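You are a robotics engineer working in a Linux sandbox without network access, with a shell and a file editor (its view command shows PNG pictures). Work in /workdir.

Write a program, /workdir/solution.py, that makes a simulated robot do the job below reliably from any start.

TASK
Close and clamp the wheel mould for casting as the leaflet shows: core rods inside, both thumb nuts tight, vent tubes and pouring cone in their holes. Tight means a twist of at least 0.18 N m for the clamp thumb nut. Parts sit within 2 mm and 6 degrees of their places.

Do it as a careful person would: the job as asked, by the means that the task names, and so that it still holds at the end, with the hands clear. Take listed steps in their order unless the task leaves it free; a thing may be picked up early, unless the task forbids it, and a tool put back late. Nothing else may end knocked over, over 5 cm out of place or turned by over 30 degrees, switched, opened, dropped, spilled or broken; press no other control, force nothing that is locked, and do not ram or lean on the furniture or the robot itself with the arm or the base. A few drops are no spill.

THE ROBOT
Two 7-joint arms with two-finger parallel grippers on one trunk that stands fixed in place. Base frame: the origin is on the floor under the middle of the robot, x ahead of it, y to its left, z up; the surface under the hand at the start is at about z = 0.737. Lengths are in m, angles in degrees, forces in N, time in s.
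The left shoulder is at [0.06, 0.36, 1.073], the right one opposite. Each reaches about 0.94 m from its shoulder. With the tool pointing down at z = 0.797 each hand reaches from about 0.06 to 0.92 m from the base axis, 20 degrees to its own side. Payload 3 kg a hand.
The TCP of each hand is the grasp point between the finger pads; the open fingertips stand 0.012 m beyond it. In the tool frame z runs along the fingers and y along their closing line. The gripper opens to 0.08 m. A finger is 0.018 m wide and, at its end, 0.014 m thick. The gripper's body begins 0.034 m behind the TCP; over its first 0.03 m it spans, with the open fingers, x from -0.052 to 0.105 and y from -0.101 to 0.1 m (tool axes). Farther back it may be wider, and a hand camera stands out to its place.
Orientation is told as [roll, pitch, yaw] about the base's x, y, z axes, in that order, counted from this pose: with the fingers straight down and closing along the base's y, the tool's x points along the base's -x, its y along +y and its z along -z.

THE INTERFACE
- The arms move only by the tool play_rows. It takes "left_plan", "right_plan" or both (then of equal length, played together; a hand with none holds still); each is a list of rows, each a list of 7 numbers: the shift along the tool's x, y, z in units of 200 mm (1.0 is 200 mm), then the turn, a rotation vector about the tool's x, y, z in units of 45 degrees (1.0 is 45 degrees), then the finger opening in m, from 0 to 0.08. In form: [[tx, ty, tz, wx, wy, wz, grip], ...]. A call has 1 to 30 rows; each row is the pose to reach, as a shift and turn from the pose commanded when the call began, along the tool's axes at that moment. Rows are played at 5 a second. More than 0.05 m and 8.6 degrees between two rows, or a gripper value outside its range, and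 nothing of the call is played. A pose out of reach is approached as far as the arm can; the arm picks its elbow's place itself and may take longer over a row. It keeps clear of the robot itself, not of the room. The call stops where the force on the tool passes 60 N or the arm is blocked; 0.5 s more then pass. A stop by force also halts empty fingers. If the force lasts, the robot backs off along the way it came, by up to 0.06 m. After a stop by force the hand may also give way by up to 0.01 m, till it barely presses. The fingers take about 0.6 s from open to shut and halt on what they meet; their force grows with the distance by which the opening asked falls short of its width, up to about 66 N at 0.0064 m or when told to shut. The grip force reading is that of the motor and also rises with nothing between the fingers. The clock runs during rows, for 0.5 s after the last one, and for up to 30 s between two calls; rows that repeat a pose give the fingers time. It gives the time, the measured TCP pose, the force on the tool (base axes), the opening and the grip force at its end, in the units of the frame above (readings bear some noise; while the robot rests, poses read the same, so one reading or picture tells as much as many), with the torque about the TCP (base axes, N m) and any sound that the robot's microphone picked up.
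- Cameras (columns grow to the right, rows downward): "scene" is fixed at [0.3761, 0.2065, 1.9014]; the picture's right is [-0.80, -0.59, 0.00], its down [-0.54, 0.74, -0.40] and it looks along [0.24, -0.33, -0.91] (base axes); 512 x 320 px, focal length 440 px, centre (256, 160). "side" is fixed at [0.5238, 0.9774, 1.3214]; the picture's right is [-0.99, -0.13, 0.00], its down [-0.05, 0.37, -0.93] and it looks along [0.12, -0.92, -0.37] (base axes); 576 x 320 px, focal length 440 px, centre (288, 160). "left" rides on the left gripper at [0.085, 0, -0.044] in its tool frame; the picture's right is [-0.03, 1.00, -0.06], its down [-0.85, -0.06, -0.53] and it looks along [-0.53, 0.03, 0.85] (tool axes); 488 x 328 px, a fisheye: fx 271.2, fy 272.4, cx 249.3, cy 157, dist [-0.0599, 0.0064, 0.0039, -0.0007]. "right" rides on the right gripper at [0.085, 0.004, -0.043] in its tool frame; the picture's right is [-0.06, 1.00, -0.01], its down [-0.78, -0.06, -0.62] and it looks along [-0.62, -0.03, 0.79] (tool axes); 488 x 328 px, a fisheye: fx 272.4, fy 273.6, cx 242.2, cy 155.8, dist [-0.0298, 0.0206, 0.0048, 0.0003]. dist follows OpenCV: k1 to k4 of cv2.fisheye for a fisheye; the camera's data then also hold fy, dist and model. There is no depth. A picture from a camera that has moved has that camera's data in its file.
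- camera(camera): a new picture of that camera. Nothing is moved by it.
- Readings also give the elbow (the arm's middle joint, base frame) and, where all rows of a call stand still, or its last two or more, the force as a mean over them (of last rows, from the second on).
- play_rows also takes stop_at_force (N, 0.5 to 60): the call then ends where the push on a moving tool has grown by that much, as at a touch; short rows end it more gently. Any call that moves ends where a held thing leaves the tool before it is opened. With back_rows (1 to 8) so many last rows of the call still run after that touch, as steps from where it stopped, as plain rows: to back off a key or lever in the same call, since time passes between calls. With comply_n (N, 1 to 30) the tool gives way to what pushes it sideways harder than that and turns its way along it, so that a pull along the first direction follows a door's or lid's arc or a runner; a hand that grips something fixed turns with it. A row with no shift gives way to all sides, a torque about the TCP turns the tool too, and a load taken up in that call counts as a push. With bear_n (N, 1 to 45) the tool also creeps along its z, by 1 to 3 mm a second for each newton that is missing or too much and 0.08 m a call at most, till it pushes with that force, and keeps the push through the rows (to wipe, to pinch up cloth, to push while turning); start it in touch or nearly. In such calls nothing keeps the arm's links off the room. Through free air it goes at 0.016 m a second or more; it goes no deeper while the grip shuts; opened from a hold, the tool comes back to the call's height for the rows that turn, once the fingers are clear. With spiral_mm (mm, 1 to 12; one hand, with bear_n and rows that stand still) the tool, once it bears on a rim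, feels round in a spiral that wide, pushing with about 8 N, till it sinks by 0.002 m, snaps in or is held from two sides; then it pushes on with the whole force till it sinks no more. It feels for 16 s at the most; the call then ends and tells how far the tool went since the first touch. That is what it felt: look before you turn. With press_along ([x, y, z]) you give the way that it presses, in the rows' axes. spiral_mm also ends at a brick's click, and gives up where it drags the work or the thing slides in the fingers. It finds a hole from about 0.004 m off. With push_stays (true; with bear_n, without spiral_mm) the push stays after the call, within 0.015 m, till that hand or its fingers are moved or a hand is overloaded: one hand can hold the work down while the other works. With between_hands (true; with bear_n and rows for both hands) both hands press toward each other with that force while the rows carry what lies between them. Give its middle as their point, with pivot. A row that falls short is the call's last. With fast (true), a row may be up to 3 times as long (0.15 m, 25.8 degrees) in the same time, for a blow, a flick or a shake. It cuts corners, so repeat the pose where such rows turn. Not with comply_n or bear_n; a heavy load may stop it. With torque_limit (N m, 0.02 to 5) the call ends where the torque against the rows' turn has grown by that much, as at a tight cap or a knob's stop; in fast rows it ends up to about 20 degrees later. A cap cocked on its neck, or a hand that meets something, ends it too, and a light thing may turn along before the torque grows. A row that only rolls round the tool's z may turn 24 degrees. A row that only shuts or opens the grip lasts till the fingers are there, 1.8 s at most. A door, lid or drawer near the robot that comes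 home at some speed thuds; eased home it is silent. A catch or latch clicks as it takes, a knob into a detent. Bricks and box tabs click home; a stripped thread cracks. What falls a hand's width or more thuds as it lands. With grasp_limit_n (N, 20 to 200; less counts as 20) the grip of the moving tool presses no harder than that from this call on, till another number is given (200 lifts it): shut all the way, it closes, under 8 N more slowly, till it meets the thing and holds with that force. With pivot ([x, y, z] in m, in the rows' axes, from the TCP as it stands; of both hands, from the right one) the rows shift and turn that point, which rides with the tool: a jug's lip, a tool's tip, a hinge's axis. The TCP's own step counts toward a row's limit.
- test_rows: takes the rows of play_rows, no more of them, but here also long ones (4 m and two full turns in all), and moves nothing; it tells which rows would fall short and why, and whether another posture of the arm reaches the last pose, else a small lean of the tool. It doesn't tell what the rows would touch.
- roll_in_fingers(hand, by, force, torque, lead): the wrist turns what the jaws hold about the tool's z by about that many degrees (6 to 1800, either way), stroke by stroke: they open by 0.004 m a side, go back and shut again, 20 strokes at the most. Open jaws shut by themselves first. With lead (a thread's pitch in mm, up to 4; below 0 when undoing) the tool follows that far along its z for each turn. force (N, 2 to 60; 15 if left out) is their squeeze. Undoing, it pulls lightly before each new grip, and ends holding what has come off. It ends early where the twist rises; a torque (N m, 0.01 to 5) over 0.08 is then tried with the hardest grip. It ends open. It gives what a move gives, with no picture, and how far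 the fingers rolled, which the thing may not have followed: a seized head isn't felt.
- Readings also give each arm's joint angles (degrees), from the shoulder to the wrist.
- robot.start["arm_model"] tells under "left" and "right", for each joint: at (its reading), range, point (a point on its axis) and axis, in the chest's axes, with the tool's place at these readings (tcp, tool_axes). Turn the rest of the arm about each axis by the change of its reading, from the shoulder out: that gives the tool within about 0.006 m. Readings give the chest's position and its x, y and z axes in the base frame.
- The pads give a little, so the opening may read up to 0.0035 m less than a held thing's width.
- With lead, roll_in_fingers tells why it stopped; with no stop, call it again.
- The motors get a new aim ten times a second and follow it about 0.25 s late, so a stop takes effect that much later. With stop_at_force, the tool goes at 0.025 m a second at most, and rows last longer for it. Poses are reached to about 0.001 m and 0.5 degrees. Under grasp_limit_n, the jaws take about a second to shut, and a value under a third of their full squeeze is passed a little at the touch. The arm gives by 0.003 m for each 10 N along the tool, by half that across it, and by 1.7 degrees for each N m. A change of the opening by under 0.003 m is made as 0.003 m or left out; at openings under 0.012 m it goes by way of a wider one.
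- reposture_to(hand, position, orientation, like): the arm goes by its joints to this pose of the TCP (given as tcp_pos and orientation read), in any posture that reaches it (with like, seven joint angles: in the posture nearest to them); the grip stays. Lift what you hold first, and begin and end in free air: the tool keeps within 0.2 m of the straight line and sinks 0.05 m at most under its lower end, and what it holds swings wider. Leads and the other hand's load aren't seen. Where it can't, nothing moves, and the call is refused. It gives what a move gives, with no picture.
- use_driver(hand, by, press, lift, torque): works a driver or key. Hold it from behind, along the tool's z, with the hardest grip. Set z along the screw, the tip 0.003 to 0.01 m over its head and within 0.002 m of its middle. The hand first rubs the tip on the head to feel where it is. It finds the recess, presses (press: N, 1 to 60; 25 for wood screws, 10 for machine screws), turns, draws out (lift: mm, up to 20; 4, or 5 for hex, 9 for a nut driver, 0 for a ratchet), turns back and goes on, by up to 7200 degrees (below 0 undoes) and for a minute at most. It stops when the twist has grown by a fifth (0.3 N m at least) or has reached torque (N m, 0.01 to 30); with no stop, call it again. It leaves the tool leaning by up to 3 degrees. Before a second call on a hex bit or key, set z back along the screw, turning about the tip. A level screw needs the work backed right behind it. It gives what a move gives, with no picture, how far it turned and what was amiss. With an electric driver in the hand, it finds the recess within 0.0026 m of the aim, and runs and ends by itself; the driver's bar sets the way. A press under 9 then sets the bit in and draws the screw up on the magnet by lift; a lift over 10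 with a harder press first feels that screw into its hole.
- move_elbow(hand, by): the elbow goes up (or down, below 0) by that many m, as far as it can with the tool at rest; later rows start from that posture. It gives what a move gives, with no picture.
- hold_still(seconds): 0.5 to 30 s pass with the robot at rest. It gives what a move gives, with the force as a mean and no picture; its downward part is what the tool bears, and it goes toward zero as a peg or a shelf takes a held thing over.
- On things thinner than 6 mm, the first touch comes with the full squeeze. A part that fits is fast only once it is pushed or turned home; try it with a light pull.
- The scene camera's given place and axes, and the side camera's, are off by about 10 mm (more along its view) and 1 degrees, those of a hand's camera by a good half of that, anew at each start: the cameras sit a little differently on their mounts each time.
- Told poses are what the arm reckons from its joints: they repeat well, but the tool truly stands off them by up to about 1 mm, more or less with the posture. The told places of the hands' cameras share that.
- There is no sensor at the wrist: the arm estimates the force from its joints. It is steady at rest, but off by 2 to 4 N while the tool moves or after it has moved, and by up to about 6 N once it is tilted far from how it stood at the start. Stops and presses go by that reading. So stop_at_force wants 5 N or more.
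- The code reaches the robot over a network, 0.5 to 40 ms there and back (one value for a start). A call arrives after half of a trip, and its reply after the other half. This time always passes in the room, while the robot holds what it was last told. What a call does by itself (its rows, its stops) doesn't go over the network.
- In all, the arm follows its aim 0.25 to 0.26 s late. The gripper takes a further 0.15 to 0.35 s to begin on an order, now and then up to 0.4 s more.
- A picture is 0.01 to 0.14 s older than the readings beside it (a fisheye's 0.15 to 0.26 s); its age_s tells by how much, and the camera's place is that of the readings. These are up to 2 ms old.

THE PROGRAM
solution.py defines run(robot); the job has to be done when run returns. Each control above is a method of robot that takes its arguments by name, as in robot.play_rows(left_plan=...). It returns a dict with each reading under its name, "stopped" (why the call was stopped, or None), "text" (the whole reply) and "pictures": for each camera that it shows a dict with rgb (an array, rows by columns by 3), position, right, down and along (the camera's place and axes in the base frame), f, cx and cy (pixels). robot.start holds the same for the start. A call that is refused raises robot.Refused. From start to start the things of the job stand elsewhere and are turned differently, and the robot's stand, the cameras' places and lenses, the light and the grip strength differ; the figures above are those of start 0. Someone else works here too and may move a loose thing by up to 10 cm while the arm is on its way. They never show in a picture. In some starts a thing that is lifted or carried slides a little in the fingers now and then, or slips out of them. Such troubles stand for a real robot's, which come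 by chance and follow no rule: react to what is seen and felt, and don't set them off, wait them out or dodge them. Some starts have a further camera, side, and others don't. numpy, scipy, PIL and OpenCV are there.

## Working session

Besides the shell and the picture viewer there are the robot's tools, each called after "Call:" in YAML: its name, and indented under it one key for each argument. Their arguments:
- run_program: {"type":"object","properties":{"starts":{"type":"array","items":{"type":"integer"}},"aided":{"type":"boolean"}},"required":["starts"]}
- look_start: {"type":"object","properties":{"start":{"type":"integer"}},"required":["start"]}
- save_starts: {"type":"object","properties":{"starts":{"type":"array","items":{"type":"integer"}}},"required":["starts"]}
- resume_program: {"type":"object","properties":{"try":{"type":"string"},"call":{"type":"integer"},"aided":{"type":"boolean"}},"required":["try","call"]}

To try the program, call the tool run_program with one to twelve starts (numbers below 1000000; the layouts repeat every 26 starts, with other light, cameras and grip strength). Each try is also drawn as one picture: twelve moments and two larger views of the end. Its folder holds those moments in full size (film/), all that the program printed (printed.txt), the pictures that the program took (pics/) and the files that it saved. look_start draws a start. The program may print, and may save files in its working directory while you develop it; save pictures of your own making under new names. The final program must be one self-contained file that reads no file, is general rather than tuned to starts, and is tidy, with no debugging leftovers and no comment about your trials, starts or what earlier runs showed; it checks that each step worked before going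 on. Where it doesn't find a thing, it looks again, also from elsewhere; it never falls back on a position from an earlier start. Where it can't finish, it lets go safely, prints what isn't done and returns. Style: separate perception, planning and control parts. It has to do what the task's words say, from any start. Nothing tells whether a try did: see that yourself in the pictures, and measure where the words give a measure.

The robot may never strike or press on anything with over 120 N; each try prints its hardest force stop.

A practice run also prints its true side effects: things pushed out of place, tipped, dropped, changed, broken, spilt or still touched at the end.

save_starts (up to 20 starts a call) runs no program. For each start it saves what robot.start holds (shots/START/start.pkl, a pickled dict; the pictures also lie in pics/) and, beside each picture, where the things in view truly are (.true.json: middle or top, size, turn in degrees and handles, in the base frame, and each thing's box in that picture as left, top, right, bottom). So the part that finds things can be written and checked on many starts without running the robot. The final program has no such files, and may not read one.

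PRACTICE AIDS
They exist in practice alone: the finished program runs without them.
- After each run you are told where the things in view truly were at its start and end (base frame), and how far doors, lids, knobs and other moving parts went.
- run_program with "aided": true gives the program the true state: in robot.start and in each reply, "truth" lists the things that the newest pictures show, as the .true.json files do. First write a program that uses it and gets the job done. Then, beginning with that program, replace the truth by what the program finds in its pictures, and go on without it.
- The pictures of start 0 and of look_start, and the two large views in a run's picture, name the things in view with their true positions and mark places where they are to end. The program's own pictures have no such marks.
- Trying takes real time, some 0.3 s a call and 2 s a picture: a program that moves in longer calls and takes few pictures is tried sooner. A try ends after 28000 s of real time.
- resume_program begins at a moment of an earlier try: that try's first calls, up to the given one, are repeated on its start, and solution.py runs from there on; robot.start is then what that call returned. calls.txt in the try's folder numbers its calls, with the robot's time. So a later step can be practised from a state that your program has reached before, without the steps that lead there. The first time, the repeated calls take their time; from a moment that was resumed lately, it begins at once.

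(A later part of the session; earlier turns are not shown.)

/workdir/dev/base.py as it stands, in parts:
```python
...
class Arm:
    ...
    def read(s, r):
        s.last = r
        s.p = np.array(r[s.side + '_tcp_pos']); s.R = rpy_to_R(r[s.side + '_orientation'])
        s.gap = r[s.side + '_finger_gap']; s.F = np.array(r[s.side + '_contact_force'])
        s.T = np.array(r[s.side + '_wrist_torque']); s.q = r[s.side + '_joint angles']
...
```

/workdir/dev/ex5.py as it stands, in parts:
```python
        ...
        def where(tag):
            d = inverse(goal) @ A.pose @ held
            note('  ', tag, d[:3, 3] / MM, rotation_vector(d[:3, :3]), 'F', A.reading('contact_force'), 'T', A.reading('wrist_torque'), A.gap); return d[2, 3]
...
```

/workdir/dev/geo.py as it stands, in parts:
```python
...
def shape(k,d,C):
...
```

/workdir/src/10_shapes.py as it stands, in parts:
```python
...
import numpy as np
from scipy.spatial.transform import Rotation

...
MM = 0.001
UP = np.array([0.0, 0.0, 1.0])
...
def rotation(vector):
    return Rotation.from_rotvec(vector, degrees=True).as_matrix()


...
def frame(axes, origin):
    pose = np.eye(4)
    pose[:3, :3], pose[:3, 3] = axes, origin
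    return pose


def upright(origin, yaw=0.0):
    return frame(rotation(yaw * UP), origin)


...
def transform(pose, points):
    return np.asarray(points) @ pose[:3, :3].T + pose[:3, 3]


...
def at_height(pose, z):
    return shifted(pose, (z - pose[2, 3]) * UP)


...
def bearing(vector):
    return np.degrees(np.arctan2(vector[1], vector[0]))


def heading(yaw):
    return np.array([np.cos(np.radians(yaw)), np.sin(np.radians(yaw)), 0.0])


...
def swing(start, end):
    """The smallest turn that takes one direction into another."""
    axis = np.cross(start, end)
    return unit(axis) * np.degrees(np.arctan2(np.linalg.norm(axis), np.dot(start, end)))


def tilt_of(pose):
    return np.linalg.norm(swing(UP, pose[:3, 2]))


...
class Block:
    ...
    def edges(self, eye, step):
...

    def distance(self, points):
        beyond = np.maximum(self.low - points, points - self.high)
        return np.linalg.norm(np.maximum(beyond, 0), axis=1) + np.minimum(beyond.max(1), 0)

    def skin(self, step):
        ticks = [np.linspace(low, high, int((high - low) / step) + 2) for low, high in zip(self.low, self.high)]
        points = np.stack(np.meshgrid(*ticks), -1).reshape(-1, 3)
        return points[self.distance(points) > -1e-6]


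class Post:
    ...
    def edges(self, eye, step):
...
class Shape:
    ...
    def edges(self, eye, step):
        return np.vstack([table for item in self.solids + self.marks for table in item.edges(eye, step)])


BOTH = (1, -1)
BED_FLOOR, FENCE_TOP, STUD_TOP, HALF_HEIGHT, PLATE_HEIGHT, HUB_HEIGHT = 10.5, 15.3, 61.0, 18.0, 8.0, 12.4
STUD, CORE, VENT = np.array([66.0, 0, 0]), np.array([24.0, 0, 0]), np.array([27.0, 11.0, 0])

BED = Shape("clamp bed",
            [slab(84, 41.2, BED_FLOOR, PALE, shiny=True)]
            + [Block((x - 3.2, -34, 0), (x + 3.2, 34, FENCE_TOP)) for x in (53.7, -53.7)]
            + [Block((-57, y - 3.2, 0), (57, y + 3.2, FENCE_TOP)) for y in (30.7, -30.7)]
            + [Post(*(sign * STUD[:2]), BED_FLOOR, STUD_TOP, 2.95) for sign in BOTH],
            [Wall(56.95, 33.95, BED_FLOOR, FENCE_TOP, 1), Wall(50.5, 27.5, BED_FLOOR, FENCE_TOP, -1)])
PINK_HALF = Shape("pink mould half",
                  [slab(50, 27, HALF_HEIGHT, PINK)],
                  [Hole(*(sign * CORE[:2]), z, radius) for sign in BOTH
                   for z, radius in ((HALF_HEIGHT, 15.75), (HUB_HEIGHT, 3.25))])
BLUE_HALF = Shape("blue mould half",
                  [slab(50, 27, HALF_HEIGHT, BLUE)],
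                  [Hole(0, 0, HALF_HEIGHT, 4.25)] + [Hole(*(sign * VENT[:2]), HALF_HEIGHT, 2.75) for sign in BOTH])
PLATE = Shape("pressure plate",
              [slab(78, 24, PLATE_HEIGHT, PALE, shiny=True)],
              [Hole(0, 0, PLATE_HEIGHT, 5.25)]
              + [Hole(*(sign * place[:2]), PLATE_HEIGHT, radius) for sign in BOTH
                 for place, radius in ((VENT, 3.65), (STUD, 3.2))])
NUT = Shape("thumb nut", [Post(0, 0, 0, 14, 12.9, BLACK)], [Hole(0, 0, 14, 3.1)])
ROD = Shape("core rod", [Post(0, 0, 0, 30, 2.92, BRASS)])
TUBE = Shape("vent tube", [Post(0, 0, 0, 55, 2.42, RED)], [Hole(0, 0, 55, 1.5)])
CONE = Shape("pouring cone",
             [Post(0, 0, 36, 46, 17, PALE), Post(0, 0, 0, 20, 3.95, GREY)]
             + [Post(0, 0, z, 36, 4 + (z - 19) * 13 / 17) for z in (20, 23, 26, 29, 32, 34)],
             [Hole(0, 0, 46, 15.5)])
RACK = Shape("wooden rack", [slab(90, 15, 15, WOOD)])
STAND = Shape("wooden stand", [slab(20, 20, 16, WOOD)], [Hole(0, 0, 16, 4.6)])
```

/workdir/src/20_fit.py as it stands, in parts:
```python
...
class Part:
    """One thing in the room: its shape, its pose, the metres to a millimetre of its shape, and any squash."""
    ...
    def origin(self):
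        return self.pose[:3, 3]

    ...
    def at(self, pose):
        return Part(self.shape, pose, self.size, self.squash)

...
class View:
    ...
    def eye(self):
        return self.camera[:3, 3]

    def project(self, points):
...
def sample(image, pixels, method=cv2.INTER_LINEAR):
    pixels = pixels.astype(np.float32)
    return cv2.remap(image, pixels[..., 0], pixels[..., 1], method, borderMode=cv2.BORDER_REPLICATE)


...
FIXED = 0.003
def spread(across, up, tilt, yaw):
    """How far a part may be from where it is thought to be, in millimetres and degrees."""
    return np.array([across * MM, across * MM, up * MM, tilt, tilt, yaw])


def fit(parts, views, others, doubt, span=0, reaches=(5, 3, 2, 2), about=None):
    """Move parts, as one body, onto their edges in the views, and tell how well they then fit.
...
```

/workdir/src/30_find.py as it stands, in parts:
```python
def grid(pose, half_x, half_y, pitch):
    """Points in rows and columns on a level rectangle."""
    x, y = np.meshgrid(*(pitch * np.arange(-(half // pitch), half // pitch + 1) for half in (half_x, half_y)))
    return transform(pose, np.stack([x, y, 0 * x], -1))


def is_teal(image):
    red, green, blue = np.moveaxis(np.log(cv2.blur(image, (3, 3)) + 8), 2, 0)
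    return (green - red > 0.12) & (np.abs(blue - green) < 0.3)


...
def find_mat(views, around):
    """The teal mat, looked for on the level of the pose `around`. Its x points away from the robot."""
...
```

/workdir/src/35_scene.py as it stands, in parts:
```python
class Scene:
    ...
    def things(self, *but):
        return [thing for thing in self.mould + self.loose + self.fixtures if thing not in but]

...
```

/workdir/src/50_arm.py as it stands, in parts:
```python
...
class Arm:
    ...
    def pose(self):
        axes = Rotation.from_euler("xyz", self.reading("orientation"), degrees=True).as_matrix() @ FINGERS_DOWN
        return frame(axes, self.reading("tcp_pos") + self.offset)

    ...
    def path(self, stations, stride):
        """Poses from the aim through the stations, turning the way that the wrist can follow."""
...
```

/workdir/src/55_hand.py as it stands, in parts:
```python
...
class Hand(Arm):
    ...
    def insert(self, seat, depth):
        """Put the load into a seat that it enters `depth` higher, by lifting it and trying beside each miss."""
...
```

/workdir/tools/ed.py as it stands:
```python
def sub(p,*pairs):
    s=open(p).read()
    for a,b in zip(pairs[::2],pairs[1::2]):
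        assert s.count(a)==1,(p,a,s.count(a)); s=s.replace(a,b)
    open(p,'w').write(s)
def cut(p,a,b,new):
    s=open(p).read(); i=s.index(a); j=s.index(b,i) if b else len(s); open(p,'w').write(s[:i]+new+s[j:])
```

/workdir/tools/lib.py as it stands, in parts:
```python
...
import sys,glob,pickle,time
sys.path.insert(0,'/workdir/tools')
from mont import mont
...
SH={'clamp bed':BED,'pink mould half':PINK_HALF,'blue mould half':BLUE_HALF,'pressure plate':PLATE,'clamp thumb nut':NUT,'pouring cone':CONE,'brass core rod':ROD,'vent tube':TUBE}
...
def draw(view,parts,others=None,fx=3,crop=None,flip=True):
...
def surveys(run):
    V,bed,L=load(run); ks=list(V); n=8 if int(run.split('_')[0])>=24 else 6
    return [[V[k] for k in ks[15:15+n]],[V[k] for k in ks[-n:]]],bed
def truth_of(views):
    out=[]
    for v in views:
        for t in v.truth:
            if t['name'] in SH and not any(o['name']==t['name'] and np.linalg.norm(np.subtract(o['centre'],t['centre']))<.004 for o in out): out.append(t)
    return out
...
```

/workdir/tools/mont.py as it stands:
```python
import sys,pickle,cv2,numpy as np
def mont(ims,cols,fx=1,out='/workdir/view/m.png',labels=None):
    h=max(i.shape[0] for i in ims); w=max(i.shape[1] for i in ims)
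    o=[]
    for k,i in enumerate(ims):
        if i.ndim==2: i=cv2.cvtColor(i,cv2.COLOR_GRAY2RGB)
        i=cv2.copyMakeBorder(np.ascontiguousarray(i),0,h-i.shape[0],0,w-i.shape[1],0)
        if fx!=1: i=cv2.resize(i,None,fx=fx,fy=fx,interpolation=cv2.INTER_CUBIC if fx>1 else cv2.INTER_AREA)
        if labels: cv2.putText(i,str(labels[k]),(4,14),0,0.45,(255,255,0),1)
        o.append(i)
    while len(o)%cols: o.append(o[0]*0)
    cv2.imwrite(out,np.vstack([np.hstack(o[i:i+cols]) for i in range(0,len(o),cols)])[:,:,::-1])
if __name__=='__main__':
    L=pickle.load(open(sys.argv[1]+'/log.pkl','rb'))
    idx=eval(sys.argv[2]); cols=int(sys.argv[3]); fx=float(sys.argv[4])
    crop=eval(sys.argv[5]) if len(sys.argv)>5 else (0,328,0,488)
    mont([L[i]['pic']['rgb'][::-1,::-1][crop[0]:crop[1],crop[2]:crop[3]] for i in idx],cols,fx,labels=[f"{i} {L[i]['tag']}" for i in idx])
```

View /workdir/view/m.png

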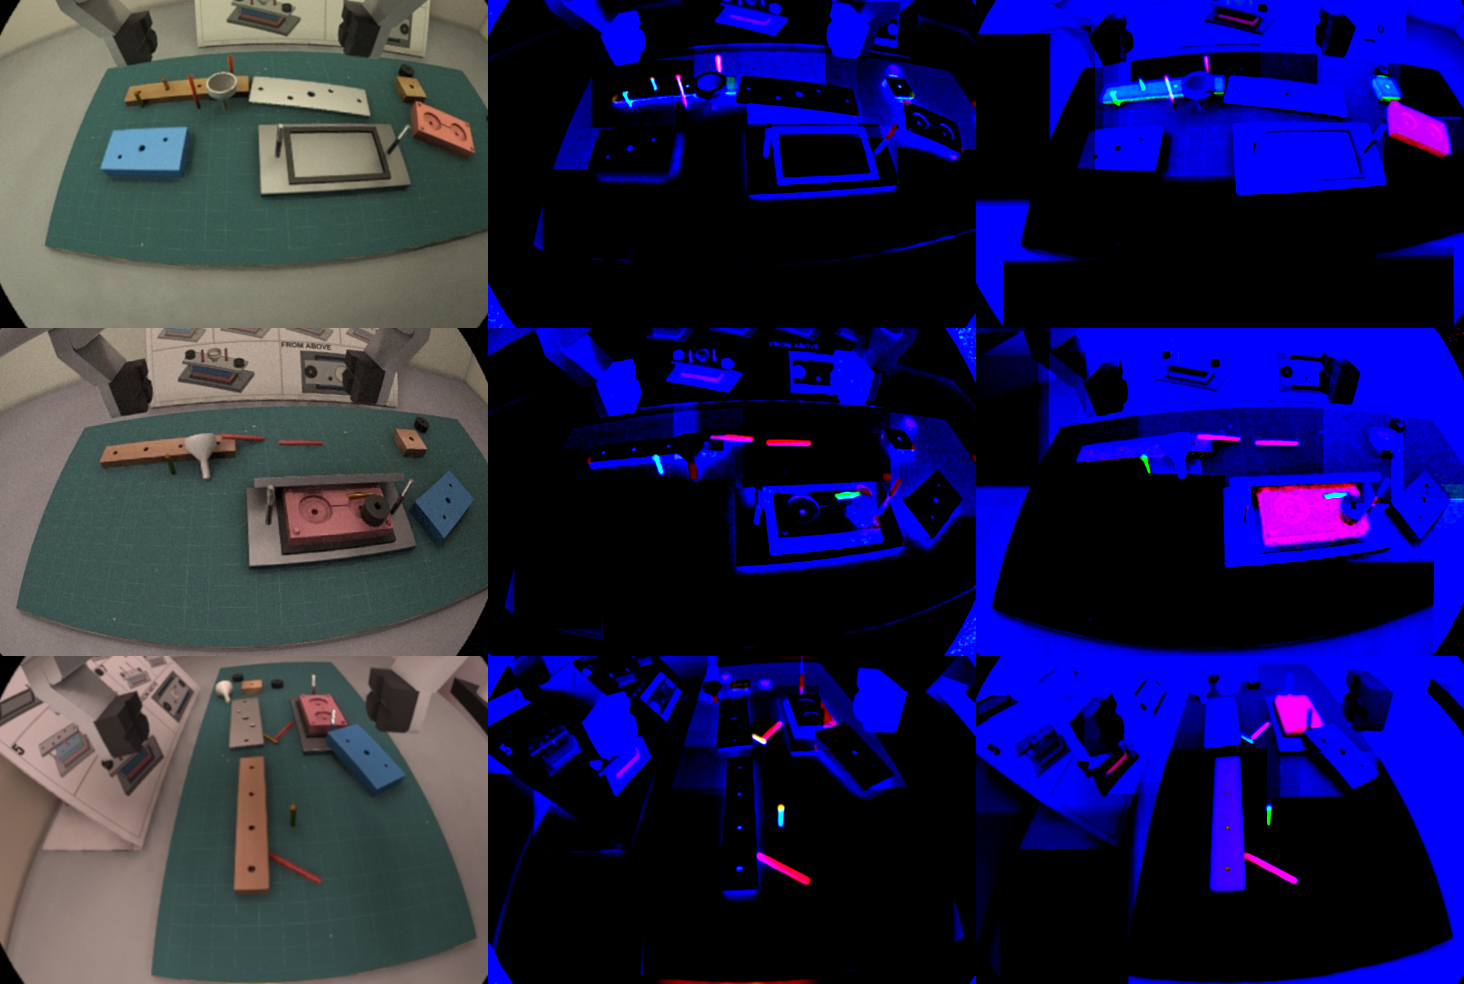

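```bash
cd /workdir && cat >> src/30_find.py <<'E'


# The mix of the logarithms of red, green and blue by which a part stands out from what lies round it by about 1.
HUES = {BED: (3, -3, 0), BLUE_HALF: (0, -3, 3), PINK_HALF: (1.2, -2, 0.8), RACK: (1.2, 0, -1.2), STAND: (1.2, 0, -1.2),
        PLATE: (2.5, -1.5, 0), TUBE: (1.8, -1.8, 0), ROD: (0, 2.8, -2.8), CONE: (2, -1, 0), NUT: (1.5, -3, 0)}


def likeness(view, shape):
    """For each pixel, from 0 to 1, how much it stands out as a part of some shape would."""
    hue = np.log(cv2.GaussianBlur(view.image, (0, 0), 0.8) + 8) @ np.float32(HUES[shape])
    if shape.slender:
        around = cv2.morphologyEx(hue, cv2.MORPH_OPEN, np.ones((13, 13)))
    else:
        teal = is_teal(view.image).astype(np.float32) + 1e-4
        around = cv2.blur(hue * teal, (201, 201)) / cv2.blur(teal, (201, 201))
    return np.clip(1.5 * (hue - around) - 0.5, 0, 1)


def sight_ranges(view, things):
    """For each pixel, how far the view reaches before it meets a finger or one of the things."""
    ranges = np.full(view.image.shape[:2], 0.55, np.float32)
    clouds = [transform(view.tool, block.skin(1.0) * MM) for block in view.fingers] + [part.skin() for part in things]
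    points = np.vstack(clouds)
    columns, rows = np.clip(view.project(points).round().astype(int), 0, np.array(ranges.shape[::-1]) - 1).T
    np.minimum.at(ranges, (rows, columns), np.linalg.norm(points - view.eye, axis=1))
    return cv2.dilate(cv2.erode(ranges, np.ones((9, 9))), np.ones((7, 7)))


class Space:
    """The room over the mat and round it, in small cells, as several views show it."""

    CELL = 2.5 * MM

    def __init__(self, views, mat):
        half = np.array([mat.half_depth + 0.09, mat.half_length + 0.11, 0.055])
        self.corner = mat.pose @ upright(0.046 * UP - half)
        self.counts = (2 * half / self.CELL).astype(int)
        cells = transform(self.corner, np.stack(np.indices(self.counts), -1) * self.CELL).reshape(self.counts[0], -1, 3)
        self.sights = [(view, view.project(cells).astype(np.float32), np.linalg.norm(cells - view.eye, axis=2))
                       for view in views]

    def filling(self, shape, known):
        """For each cell, how well the views that reach it agree that it lies in a part of some shape."""
        total, count = 0, 0
        for view, pixels, distance in self.sights:
            ranges = np.pad(sight_ranges(view, known)[4:-4, 4:-4], 4)
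            seen = (distance < sample(ranges, pixels, cv2.INTER_NEAREST)).astype(np.float32)
            total, count = total + seen * sample(likeness(view, shape), pixels), count + seen
        return ((total / (count + 0.5)) ** 2 * (count > 1)).reshape(self.counts)

    def guesses(self, shape, size, known, count):
        """Parts laid into the best filled places, by trying poses at random and keeping the better ones."""
        filling, random = self.filling(shape, known), np.random.default_rng(0)
        scale = size / self.CELL
        inside, outside = (points * scale for points in shape.probes(random))
        radius = min(shape.half_width, shape.height) * scale
        peaks = ndimage.uniform_filter(filling, 2 * int(radius / 2) + 3) - ndimage.uniform_filter(filling, int(4 * shape.half_width * scale) + 5)
        for _ in range(count):
            seed = np.array(np.unravel_index(peaks.argmax(), peaks.shape))
            places = seed + random.normal(0, radius / 2, (600, 3))
            tilts = random.choice([0, 90 * shape.round], 600) + random.normal(0, 20, 600) * random.choice([0, 1], 600)
            turns = Rotation.from_euler("zyz", np.column_stack([random.uniform(0, 360, 600), tilts, random.uniform(0, 360, 600)]), degrees=True)
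            for step in 0.75 ** np.arange(10):
                axes = turns.as_matrix()
                within, around = (ndimage.map_coordinates(filling, np.moveaxis(axes @ points.T + places[:, :, None], 1, 0), order=1).mean(1) for points in (inside, outside))
                order = np.argsort(around - within)
                score, axes, place = (within - around)[order[0]], axes[order[0]], places[order[0]]
                kept = np.repeat(order[:30], 10)
                noise = step * random.normal(size=(300, 6)) * random.choice([0, 1], (300, 6))
                places = places[kept] + turns[kept].apply(noise[:, :3] * (inside.std(0) * 0.7 + 0.5))
                turns = turns[kept] * Rotation.from_rotvec(noise[:, 3:] * 0.3)
            middle = self.corner @ frame(axes, place * self.CELL)
            yield score, Part(shape, middle @ upright(-shape.height / 2 * size * UP), size)
            for cell in np.vstack([inside @ axes.T + place, seed]).astype(int):
                reach = int(radius) + 2
                peaks[tuple(slice(max(index - reach, 0), max(index + reach + 1, 0)) for index in cell)] = -1
E
python3 - <<'E'
import sys; sys.path.insert(0,'/workdir/tools')
from ed import *
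sub('/workdir/src/10_shapes.py','from scipy.spatial.transform','from scipy import ndimage\nfrom scipy.spatial.transform',
'''    def skin(self, step):
        levels =''','''    def distance(self, points):
        beyond = np.column_stack([np.linalg.norm((points - self.foot)[:, :2], axis=1) - self.radius,
                                  np.maximum(self.foot - points, points - self.head)[:, 2]])
        return np.linalg.norm(np.maximum(beyond, 0), axis=1) + np.minimum(beyond.max(1), 0)

    def skin(self, step):
        levels =''',
'''        return np.vstack([table for item in self.solids + self.marks for table in item.edges(eye, step)])
''','''        return np.vstack([table for item in self.solids + self.marks for table in item.edges(eye, step)])

    def distance(self, points):
        return np.min([solid.distance(points) for solid in self.solids], axis=0)

    def probes(self, random):
        """Points just inside and just outside, told from the middle."""
        middle = self.height / 2 * UP
        points = random.uniform(self.skin.min(0) - 7, self.skin.max(0) + 7, (6000, 3))
        distance = self.distance(points)
        return [points[(low < distance) & (distance < high)][:120] - middle for low, high in ((-4, -0.5), (2, 7))]
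''')
E
cat > dev/t11.py <<'E'
exec(open('tools/lib.py').read())
ORDER=[(BLUE_HALF,1),(PINK_HALF,1),(RACK,1),(STAND,1),(PLATE,1),(CONE,1),(NUT,2),(TUBE,2),(ROD,2)]
for run in eval(sys.argv[1]):
  S,bed=surveys(run)
  for k in eval(sys.argv[2]):
    views=S[k]; T=truth_of(views); t0=time.time()
    fwd=bed.pose[:3,1]*np.sign(bed.pose[0,1]); mat=find_mat(views,upright(bed.origin,bearing(fwd)))
    known=[bed]+([Part(PINK_HALF,bed.pose@upright(BED_FLOOR*UP*bed.size),bed.size)] if k else [])
    sp=Space(views,mat); print(run,k,round(time.time()-t0,1))
    for sh,n in ORDER:
        if k and sh is PINK_HALF: continue
        out=[]; t0=time.time()
        for sc,p in sp.guesses(sh,bed.size,known,n+2):
            c=[t for t in T if SH[t['name']] is sh]; t=min(c,key=lambda t:np.linalg.norm(t['centre']-p.middle),default=dict(centre=p.middle,tilt=0))
            e0=np.linalg.norm(t['centre']-p.middle)/MM; tl=tilt_of(p.pose)
            s=fit([p],views,known,spread(5,5,10,10),0,(6,4,3,2,2))
            out.append((s,p,f"{sc:.2f} e{e0:.0f}/{np.linalg.norm(t['centre']-p.middle)/MM:.0f} t{tl:.0f}/{tilt_of(p.pose):.0f}/{t['tilt']} s{s:.2f}"))
        print(f'  {sh.name[-9:]:10}{time.time()-t0:.1f}s',' | '.join(o[2] for o in out))
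        known+=[o[1] for o in sorted(out,key=lambda o:-o[0])[:n] if o[0]>.45]
E
python3 dev/t11.py "['24_110','24_111']" "(0,1)"
```

```text
24_110 0 2.3
  ould half 0.7s 0.14 e7/1 t3/0/0 s0.97 | 0.14 e8/1 t2/0/0 s0.97 | 0.13 e8/1 t1/0/0 s0.97
  ould half 0.7s 0.37 e11/2 t3/0/0 s0.96 | 0.37 e9/2 t3/0/0 s0.96 | 0.37 e7/2 t18/0/0 s0.96
  oden rack 0.7s 0.15 e0/7 t25/26/0 s0.15 | 0.28 e0/4 t33/10/0 s0.67 | 0.19 e0/6 t1/26/0 s0.17
  den stand 0.6s 0.39 e0/2 t2/0/0 s0.96 | 0.30 e0/3 t2/1/0 s0.26 | 0.30 e0/4 t3/3/0 s0.28
  ure plate 0.7s 0.22 e99/98 t18/22/0 s0.17 | 0.41 e183/182 t14/13/0 s0.36 | 0.41 e12/5 t2/3/0 s0.52
  ring cone 0.7s 0.46 e95/94 t56/57/0 s0.20 | 0.46 e175/177 t32/29/0 s0.12 | 0.45 e122/122 t73/72/0 s0.28
  thumb nut 0.7s 0.61 e2/0 t66/70/0 s0.61 | 0.57 e5/3 t78/84/0 s0.38 | 0.49 e202/204 t36/40/0 s0.48 | 0.42 e315/315 t35/34/0 s0.32
  vent tube 0.7s 0.38 e6/3 t1/1/0 s0.77 | 0.34 e11/13 t1/1/0 s0.65 | 0.06 e87/82 t92/97/0 s0.21 | 0.12 e137/136 t78/80/0 s0.37
  core rod  0.7s 0.45 e1/1 t3/2/0 s0.69 | 0.32 e9/12 t2/2/0 s0.62 | 0.03 e121/121 t62/58/0 s0.41 | 0.06 e74/71 t27/29/0 s0.25
24_110 1 2.4
  ould half 0.7s 0.13 e8/1 t1/0/0 s0.96 | 0.13 e3/1 t24/0/0 s0.96 | 0.13 e4/1 t20/0/0 s0.96
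  oden rack 0.7s 0.15 e0/4 t26/30/0 s0.14 | 0.21 e0/3 t5/2/0 s0.11 | 0.27 e0/6 t14/8/0 s0.65
  den stand 0.6s 0.39 e0/2 t6/0/0 s0.95 | 0.35 e0/1 t2/13/0 s0.24 | 0.22 e0/2 t10/19/0 s0.21
  ure plate 0.7s 0.18 e194/194 t7/9/49 s0.19 | 0.44 e193/193 t11/17/49 s0.47 | 0.34 e44/44 t2/1/49 s0.19
  ring cone 0.7s 0.45 e142/142 t177/172/51 s0.23 | 0.42 e268/269 t40/40/51 s0.13 | 0.41 e329/329 t89/88/51 s0.15
  thumb nut 0.7s 0.61 e1/0 t70/73/0 s0.61 | 0.46 e58/57 t27/34/180 s0.35 | 0.43 e2/1 t28/2/180 s0.90 | 0.51 e202/202 t40/43/0 s0.45
  vent tube 0.8s 0.72 e2/2 t90/90/90 s0.86 | 0.56 e5/1 t109/109/109 s0.77 | 0.71 e3/2 t92/90/90 s0.87 | 0.56 e3/1 t111/109/109 s0.78
  core rod  0.7s 0.45 e1/1 t4/1/0 s0.79 | 0.35 e3/2 t90/89/90 s0.80 | 0.19 e15/17 t139/149/0 s0.47 | 0.23 e9/10 t159/175/0 s0.66
24_111 0 2.0
  ould half 0.6s 0.28 e7/1 t3/0/0 s0.90 | 0.27 e7/1 t2/0/0 s0.90 | 0.28 e6/1 t3/0/0 s0.90
  ould half 0.7s 0.37 e9/1 t2/0/0 s0.97 | 0.37 e10/1 t1/0/0 s0.97 | 0.38 e6/1 t15/0/0 s0.97
  oden rack 0.7s 0.26 e0/3 t25/33/0 s0.20 | 0.30 e0/4 t24/29/0 s0.16 | 0.41 e0/5 t3/0/0 s0.67
  den stand 0.6s 0.50 e0/2 t5/0/0 s0.93 | 0.46 e0/5 t1/8/0 s0.30 | 0.40 e0/4 t4/16/0 s0.27
  ure plate 0.7s 0.42 e180/180 t2/1/0 s0.18 | 0.42 e167/167 t6/12/0 s0.29 | 0.36 e169/168 t5/4/0 s0.18
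  ring cone 0.7s 0.43 e263/263 t42/43/0 s0.17 | 0.39 e306/304 t41/45/0 s0.18 | 0.44 e163/165 t37/42/0 s0.20
  thumb nut 0.7s 0.60 e1/2 t54/58/0 s0.61 | 0.54 e1/1 t4/3/0 s0.87 | 0.41 e222/222 t25/24/0 s0.34 | 0.38 e269/268 t109/88/0 s0.38
  vent tube 0.7s 0.32 e8/3 t1/1/0 s0.75 | 0.34 e8/4 t3/1/0 s0.74 | 0.06 e97/97 t91/82/0 s0.14 | 0.20 e16/15 t139/140/0 s0.34
  core rod  0.7s 0.40 e2/1 t6/1/0 s0.75 | 0.29 e8/4 t4/1/0 s0.75 | 0.07 e53/49 t67/72/0 s0.27 | 0.25 e3/1 t161/178/0 s0.70
24_111 1 1.9
  ould half 0.7s 0.28 e7/1 t4/0/0 s0.92 | 0.28 e6/1 t3/0/0 s0.92 | 0.26 e0/1 t21/0/0 s0.91
  oden rack 0.7s 0.20 e0/4 t45/45/0 s0.08 | 0.43 e0/6 t22/8/0 s0.83 | 0.32 e0/1 t2/2/0 s0.11
  den stand 0.6s 0.51 e0/2 t6/0/0 s0.92 | 0.51 e0/2 t2/10/0 s0.24 | 0.38 e0/2 t10/11/0 s0.29
  ure plate 0.7s 0.16 e195/198 t4/9/0 s0.15 | 0.44 e154/155 t36/40/0 s0.36 | 0.44 e17/14 t1/4/0 s0.31
  ring cone 0.7s 0.43 e57/57 t58/52/85 s0.25 | 0.46 e97/97 t78/78/85 s0.14 | 0.39 e123/120 t31/31/85 s0.12
  thumb nut 0.7s 0.61 e1/1 t17/0/0 s0.93 | 0.59 e0/1 t37/37/0 s0.54 | 0.41 e222/222 t34/39/0 s0.35 | 0.40 e269/269 t107/89/0 s0.33
  vent tube 0.7s 0.66 e3/2 t89/90/90 s0.81 | 0.32 e3/1 t89/92/90 s0.87 | 0.65 e3/2 t91/90/90 s0.81 | 0.07 e63/62 t90/93/90 s0.27
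  core rod  0.7s 0.36 e1/3 t88/88/90 s0.37 | 0.32 e2/1 t7/3/0 s0.61 | 0.11 e51/48 t90/90/90 s0.65 | 0.06 e25/24 t43/47/0 s0.29
```

```bash
cd /workdir && python3 - <<'E'
import sys; sys.path.insert(0,'/workdir/tools')
from ed import *
cut('/workdir/src/10_shapes.py','\n    def distance(self, points):\n        return np.min([solid.distance','\n\nBOTH = ','')
cut('/workdir/src/10_shapes.py','    def distance(self, points):\n        beyond = np.column_stack','    def skin(self, step):\n        levels','')
cut('/workdir/src/30_find.py','# The mix of the logarithms',None,'''# The mix of the logarithms of red, green and blue by which a part stands out by about 1, in the order of search.
HUES = {BED: (3, -3, 0), BLUE_HALF: (0, -3, 3), PINK_HALF: (1.2, -2, 0.8), RACK: (0.8, 1, -1.8), STAND: (0.8, 1, -1.8),
        PLATE: (2.5, -1.5, 0), NUT: (1.5, -3, 0), CONE: (2.5, -0.5, 0), TUBE: (1.8, -1.8, 0), ROD: (0, 2.8, -2.8)}
MAT_THICKNESS, SEARCH_BORDER = 8.0, 0.11
BORNE_OUT = 0.45


def hue_of(view, shape):
    return np.log(cv2.GaussianBlur(view.image, (0, 0), 0.8) + 8) @ np.float32(HUES[shape])


def sight_ranges(view, things):
    """For each pixel, how far the view reaches before it meets a finger or one of the things."""
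    ranges = np.full(view.image.shape[:2], 0.55, np.float32)
    clouds = [transform(view.tool, block.skin(1.0) * MM) for block in view.fingers] + [part.skin() for part in things]
    points = np.vstack(clouds)
    columns, rows = np.clip(view.project(points).round().astype(int), 0, np.array(ranges.shape[::-1]) - 1).T
    np.minimum.at(ranges, (rows, columns), np.linalg.norm(points - view.eye, axis=1))
    return np.pad(cv2.dilate(cv2.erode(ranges, np.ones((9, 9))), np.ones((7, 7)))[4:-4, 4:-4], 4)


class Cells:
    """Points in rows and columns, and where each of some views has them."""

    def __init__(self, points, views):
        self.points = points
        self.sights = [(view, view.project(points).astype(np.float32), np.linalg.norm(points - view.eye, axis=2))
                       for view in views]

    def mean(self, measure, known):
        """The mean of a measure over the views in which no known thing hides a point."""
        total, count = 0, 0
        for view, pixels, distance in self.sights:
            ranges = sight_ranges(view, known)
            values = measure(view, pixels, ranges)
            seen = (distance < sample(ranges, pixels, cv2.INTER_NEAREST)) & np.isfinite(values)
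            total, count = total + np.where(seen, values, 0), count + seen
        return total / np.maximum(count + 0.5, min(len(self.sights), 3))


def standing_guesses(shape, size, views, mat, level, known):
    """Upright parts on a level, whose top's rim lies on edges that the views agree on. The best come first."""
    pitch, rim = 1.5 * MM, np.vstack(list(shape.solids[0].edges(1e4 * UP, 1.0)))
    plane = at_height(mat.pose, level + rim[:, 2].max() * size)
    cells = Cells(grid(plane, mat.half_depth + SEARCH_BORDER, mat.half_length + SEARCH_BORDER, pitch), views)

    def slopes(view, pixels, _):
        slope = np.array(np.gradient(cv2.GaussianBlur(sample(hue_of(view, shape), pixels), (0, 0), 1))[::-1])
        return slope / (np.hypot(*slope) + 0.08)

    field, yaws, scores = cells.mean(slopes, known).astype(np.float32), range(0, 1 if shape.round else 180, 3), []
    middle = int(np.linalg.norm(rim[:, :2], axis=1).max() * size / pitch) + 2
    for yaw in yaws:
        places, inward = (rim[:, i:i + 3] @ rotation(yaw * UP).T for i in (0, 6))
        columns, rows = (places[:, :2] * size / pitch + middle).round().astype(int).T
        kernel = np.zeros((2 * middle + 1, 2 * middle + 1, 2), np.float32)
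        np.add.at(kernel, (rows, columns), inward[:, :2] / len(rim))
        scores.append(sum(cv2.filter2D(field[axis], -1, kernel[..., axis]) for axis in (0, 1)))
    best, turn = np.max(scores, axis=0), np.argmax(scores, axis=0)
    for _ in range(3):
        cell = np.unravel_index(best.argmax(), best.shape)
        yield Part(shape, at_height(frame(plane[:3, :3] @ rotation(yaws[turn[cell]] * UP), cells.points[cell]), level), size)
        best[np.linalg.norm(cells.points - cells.points[cell], axis=2) < shape.half_width * size] = -1


def lying_guesses(shape, size, space, known):
    """Parts in any pose, laid along the clumps of cells that the views agree on being of the right colour."""
    def likeness(view, pixels, ranges):
        hue, teal = hue_of(view, shape), is_teal(view.image).astype(np.float32) + 1e-4
        ground = hue if shape.slender else np.maximum(hue, cv2.blur(hue * teal, (201, 201)) / cv2.blur(teal, (201, 201)))
        width = int(4.5 * min(shape.half_width, 20)) | 1
        excess = np.clip(1.5 * (hue - cv2.morphologyEx(ground, cv2.MORPH_OPEN, np.ones((width, width)))) - 0.4, 0, 1)
        if shape in (PLATE, CONE):
            excess[cv2.erode(ranges, np.ones((5, 5))) < ranges.max()] = np.nan
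        return sample(excess, pixels)

    filling = space.mean(likeness, known).reshape(space.counts)
    points = space.points.reshape(*space.counts, 3)
    peaks = ndimage.uniform_filter(filling, 3 if shape.slender else 7)
    for _ in range(3):
        peak = np.unravel_index(peaks.argmax(), peaks.shape)
        if peaks[peak] < 0.2:
            return
        labels, _ = ndimage.label(np.maximum(filling, peaks) > 0.8 * peaks[peak], np.ones((3, 3, 3)))
        clump = labels == labels[peak]
        middle, axes = points[clump].mean(0), np.linalg.eigh(np.cov(points[clump].T, bias=True))[1].T
        if not shape.round:
            up = axes[0] * np.sign(axes[0, 2])
            choices = [np.column_stack([axes[2], np.cross(up, axes[2]), up])]
        elif shape.slender:
            choices = [rotation(swing(UP, axes[2] * np.sign(axes[2, 2])))]
        else:
            choices = [np.eye(3), rotation([180, 0, 0])] + [rotation(78 * heading(yaw)) for yaw in range(0, 360, 30)]
        yield [Part(shape, frame(turn, middle - shape.height / 2 * size * turn[:, 2]), size) for turn in choices]
        near = ndimage.maximum_filter(clump, 5)
        peaks[near], filling[near] = 0, 0


def space_over(mat, views):
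    pitch = 2.5 * MM
    plane = grid(mat.pose, mat.half_depth + SEARCH_BORDER, mat.half_length + SEARCH_BORDER, pitch)
    points = plane[:, :, None] + np.arange(-0.008, 0.1, pitch)[:, None] * UP
    space = Cells(points.reshape(len(points), -1, 3), views)
    space.counts = points.shape[:3]
    return space
''')
E
cat > dev/t11.py <<'E'
exec(open('tools/lib.py').read())
ORDER=[(BLUE_HALF,1),(PINK_HALF,1),(RACK,1),(STAND,1),(PLATE,1),(NUT,2),(CONE,1),(TUBE,2),(ROD,2)]
for run in eval(sys.argv[1]):
  S,bed=surveys(run)
  for k in eval(sys.argv[2]):
    views=S[k]; T=truth_of(views); t0=time.time()
    fwd=bed.pose[:3,1]*np.sign(bed.pose[0,1]); mat=find_mat(views,upright(bed.origin,bearing(fwd)))
    known=[bed]+([Part(PINK_HALF,bed.pose@upright(BED_FLOOR*UP*bed.size),bed.size)] if k else [])
    sp=space_over(mat,views); print(run,k,round(time.time()-t0,1))
    for sh,n in ORDER:
        if k and sh is PINK_HALF: continue
        out=[]; t0=time.time()
        def rep(p,s):
            c=[t for t in T if SH[t['name']] is sh]; t=min(c,key=lambda t:np.linalg.norm(t['centre']-p.middle),default=dict(centre=p.middle,tilt=0))
            out.append((s,p,f"e{np.linalg.norm(t['centre']-p.middle)/MM:.0f} t{tilt_of(p.pose):.0f}/{t['tilt']} s{s:.2f}"))
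        if not sh.slender:
            for p in standing_guesses(sh,bed.size,views,mat,bed.origin[2],known):
                rep(p,fit([p],views,known,spread(3,1,FIXED,FIXED if sh.round else 3),0,(4,3,2)))
        if sum(o[0]>.6 for o in out)<n:
            out.append((0,0,'>>'))
            for ps in lying_guesses(sh,bed.size,sp,known):
                for p in ps: p.s=fit([p],views,known,spread(5,5,15,10),0,(6,4,3,2,2))
                p=max(ps,key=lambda p:p.s); rep(p,p.s)
        print(f'  {sh.name[-9:]:10}{time.time()-t0:.1f}s',' | '.join(o[2] for o in out))
        known+=[o[1] for o in sorted(out,key=lambda o:-o[0])[:n] if o[0]>.45]
E
python3 dev/t11.py "['24_110']" "(0,1)" > /tmp/a & python3 dev/t11.py "['24_111']" "(0,1)"; wait; cat /tmp/a
```

```text
24_111 0 2.7
  ould half 1.1s e1 t0/0 s0.90 | e28 t0/0 s0.14 | e30 t0/0 s0.20
  ould half 1.1s e1 t0/0 s0.97 | e31 t0/0 s0.22 | e22 t0/0 s0.31
  oden rack 1.3s e0 t0/0 s0.70 | e0 t0/0 s0.60 | e0 t0/0 s0.62
  den stand 1.2s e0 t0/0 s0.25 | e0 t0/0 s0.92 | e0 t0/0 s0.18
  ure plate 1.2s e1 t0/0 s0.98 | e23 t0/0 s0.50 | e26 t0/0 s0.42
  thumb nut 3.5s e3 t0/0 s0.52 | e81 t0/0 s0.32 | e2 t0/0 s0.96 | >> | e1 t1/0 s0.96 | e1 t3/0 s0.86 | e245 t93/0 s0.37
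  ring cone 0.4s e29 t0/0 s0.14 | e1 t0/0 s0.77 | e194 t0/0 s0.18
  vent tube 0.8s >> | e2 t0/0 s0.86 | e15 t1/0 s0.63 | e15 t39/0 s0.31
  core rod  0.8s >> | e1 t1/0 s0.77 | e1 t1/0 s0.90 | e59 t73/0 s0.26
24_111 1 2.6
  ould half 1.0s e1 t0/0 s0.92 | e31 t0/0 s0.26 | e30 t0/0 s0.18
  oden rack 1.3s e0 t0/0 s0.78 | e0 t0/0 s0.68 | e0 t0/0 s0.68
  den stand 1.2s e0 t0/0 s0.92 | e0 t0/0 s0.46 | e0 t0/0 s0.24
  ure plate 1.3s e1 t0/0 s0.96 | e24 t0/0 s0.48 | e52 t0/0 s0.43
  thumb nut 3.8s e2 t0/0 s0.95 | e81 t0/0 s0.33 | e7 t0/0 s0.22 | >> | e1 t1/0 s0.93 | e1 t1/0 s0.96 | e245 t74/0 s0.41
  ring cone 5.3s e151 t0/85 s0.10 | e209 t0/85 s0.17 | e88 t0/85 s0.13 | >> | e207 t81/85 s0.17 | e273 t85/85 s0.19 | e120 t74/85 s0.18
  vent tube 0.8s >> | e2 t90/90 s0.80 | e1 t88/90 s0.86 | e15 t98/90 s0.21
  core rod  0.8s >> | e4 t90/90 s0.39 | e0 t4/0 s0.61 | e55 t91/90 s0.65
24_110 0 2.6
  ould half 1.1s e1 t0/0 s0.97 | e25 t0/0 s0.39 | e28 t0/0 s0.37
  ould half 1.1s e2 t0/0 s0.96 | e29 t0/0 s0.34 | e26 t0/0 s0.39
  oden rack 2.1s e0 t0/0 s0.57 | e0 t0/0 s0.51 | e0 t0/0 s0.55 | >> | e0 t52/0 s0.41 | e0 t24/0 s0.13 | e0 t76/0 s0.20
  den stand 1.2s e0 t0/0 s0.96 | e0 t0/0 s0.32 | e0 t0/0 s0.17
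  ure plate 1.4s e0 t0/0 s0.99 | e24 t0/0 s0.50 | e22 t0/0 s0.47
  thumb nut 3.7s e1 t0/0 s0.92 | e9 t0/0 s0.20 | e193 t0/0 s0.23 | >> | e0 t179/0 s0.98 | e1 t180/0 s0.91 | e339 t82/0 s0.39
  ring cone 0.5s e0 t0/0 s0.81 | e28 t0/0 s0.17 | e189 t0/0 s0.23
  vent tube 0.9s >> | e13 t1/0 s0.68 | e6 t1/0 s0.70 | e136 t79/0 s0.34
  core rod  0.9s >> | e1 t2/0 s0.70 | e1 t1/0 s0.91 | e16 t45/0 s0.39
24_110 1 2.6
  ould half 1.1s e1 t0/0 s0.96 | e24 t0/0 s0.39 | e28 t0/0 s0.37
  oden rack 1.3s e0 t0/0 s0.61 | e0 t0/0 s0.51 | e0 t0/0 s0.54
  den stand 1.2s e0 t0/0 s0.95 | e0 t0/0 s0.13 | e0 t0/0 s0.04
  ure plate 1.3s e20 t0/49 s0.74 | e206 t0/49 s0.10 | e58 t0/49 s0.07
  thumb nut 3.8s e0 t0/0 s0.97 | e194 t0/0 s0.23 | e174 t0/0 s0.33 | >> | e0 t179/0 s0.98 | e16 t77/180 s0.28 | e298 t80/180 s0.38
  ring cone 5.4s e9 t0/51 s0.18 | e51 t0/51 s0.13 | e69 t0/51 s0.15 | >> | e200 t177/51 s0.25 | e301 t176/51 s0.19 | e207 t73/51 s0.22
  vent tube 0.7s >> | e2 t90/90 s0.87 | e8 t71/109 s0.64 | e11 t85/90 s0.35
  core rod  0.7s >> | e1 t1/0 s0.66 | e3 t95/90 s0.50 | e22 t28/0 s0.24
```

```bash
cd /workdir && cat > dev/v3.py <<'E'
exec(open('tools/lib.py').read())
ims=[]
_m=Cells.mean
def m(s,measure,known):
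    global F,LK; F=_m(s,measure,known); v=s.sights[0][0]; yy,xx=np.mgrid[:328,:488]; 
    if F.ndim==2: LK=measure(v,np.dstack([xx,yy]),sight_ranges(v,known))
    return F
Cells.mean=m
for run in ('24_111','24_114','24_129'):
    S,bed=surveys(run); views=S[1]
    fwd=bed.pose[:3,1]*np.sign(bed.pose[0,1]); mat=find_mat(views,upright(bed.origin,bearing(fwd)))
    known=[bed,Part(PINK_HALF,bed.pose@upright(BED_FLOOR*UP*bed.size),bed.size)]
    for sh in (BLUE_HALF,RACK,STAND,PLATE):
        ps=list(standing_guesses(sh,bed.size,views,mat,bed.origin[2],known)); known.append(max(ps,key=lambda p:fit([p],views,known,spread(3,1,FIXED,3),0,(4,3,2))))
    sp=space_over(mat,views); next(lying_guesses(CONE,bed.size,sp,known))
    ims+=[draw(views[0],known,fx=1),(np.nan_to_num(LK,nan=.3)*255).astype('u1')[::-1,::-1],(F.reshape(sp.counts).max(2).T*255).astype('u1')[::-1,::-1]]
mont(ims,3,1)
E
python3 dev/v3.py
```

```text
(no output)
```

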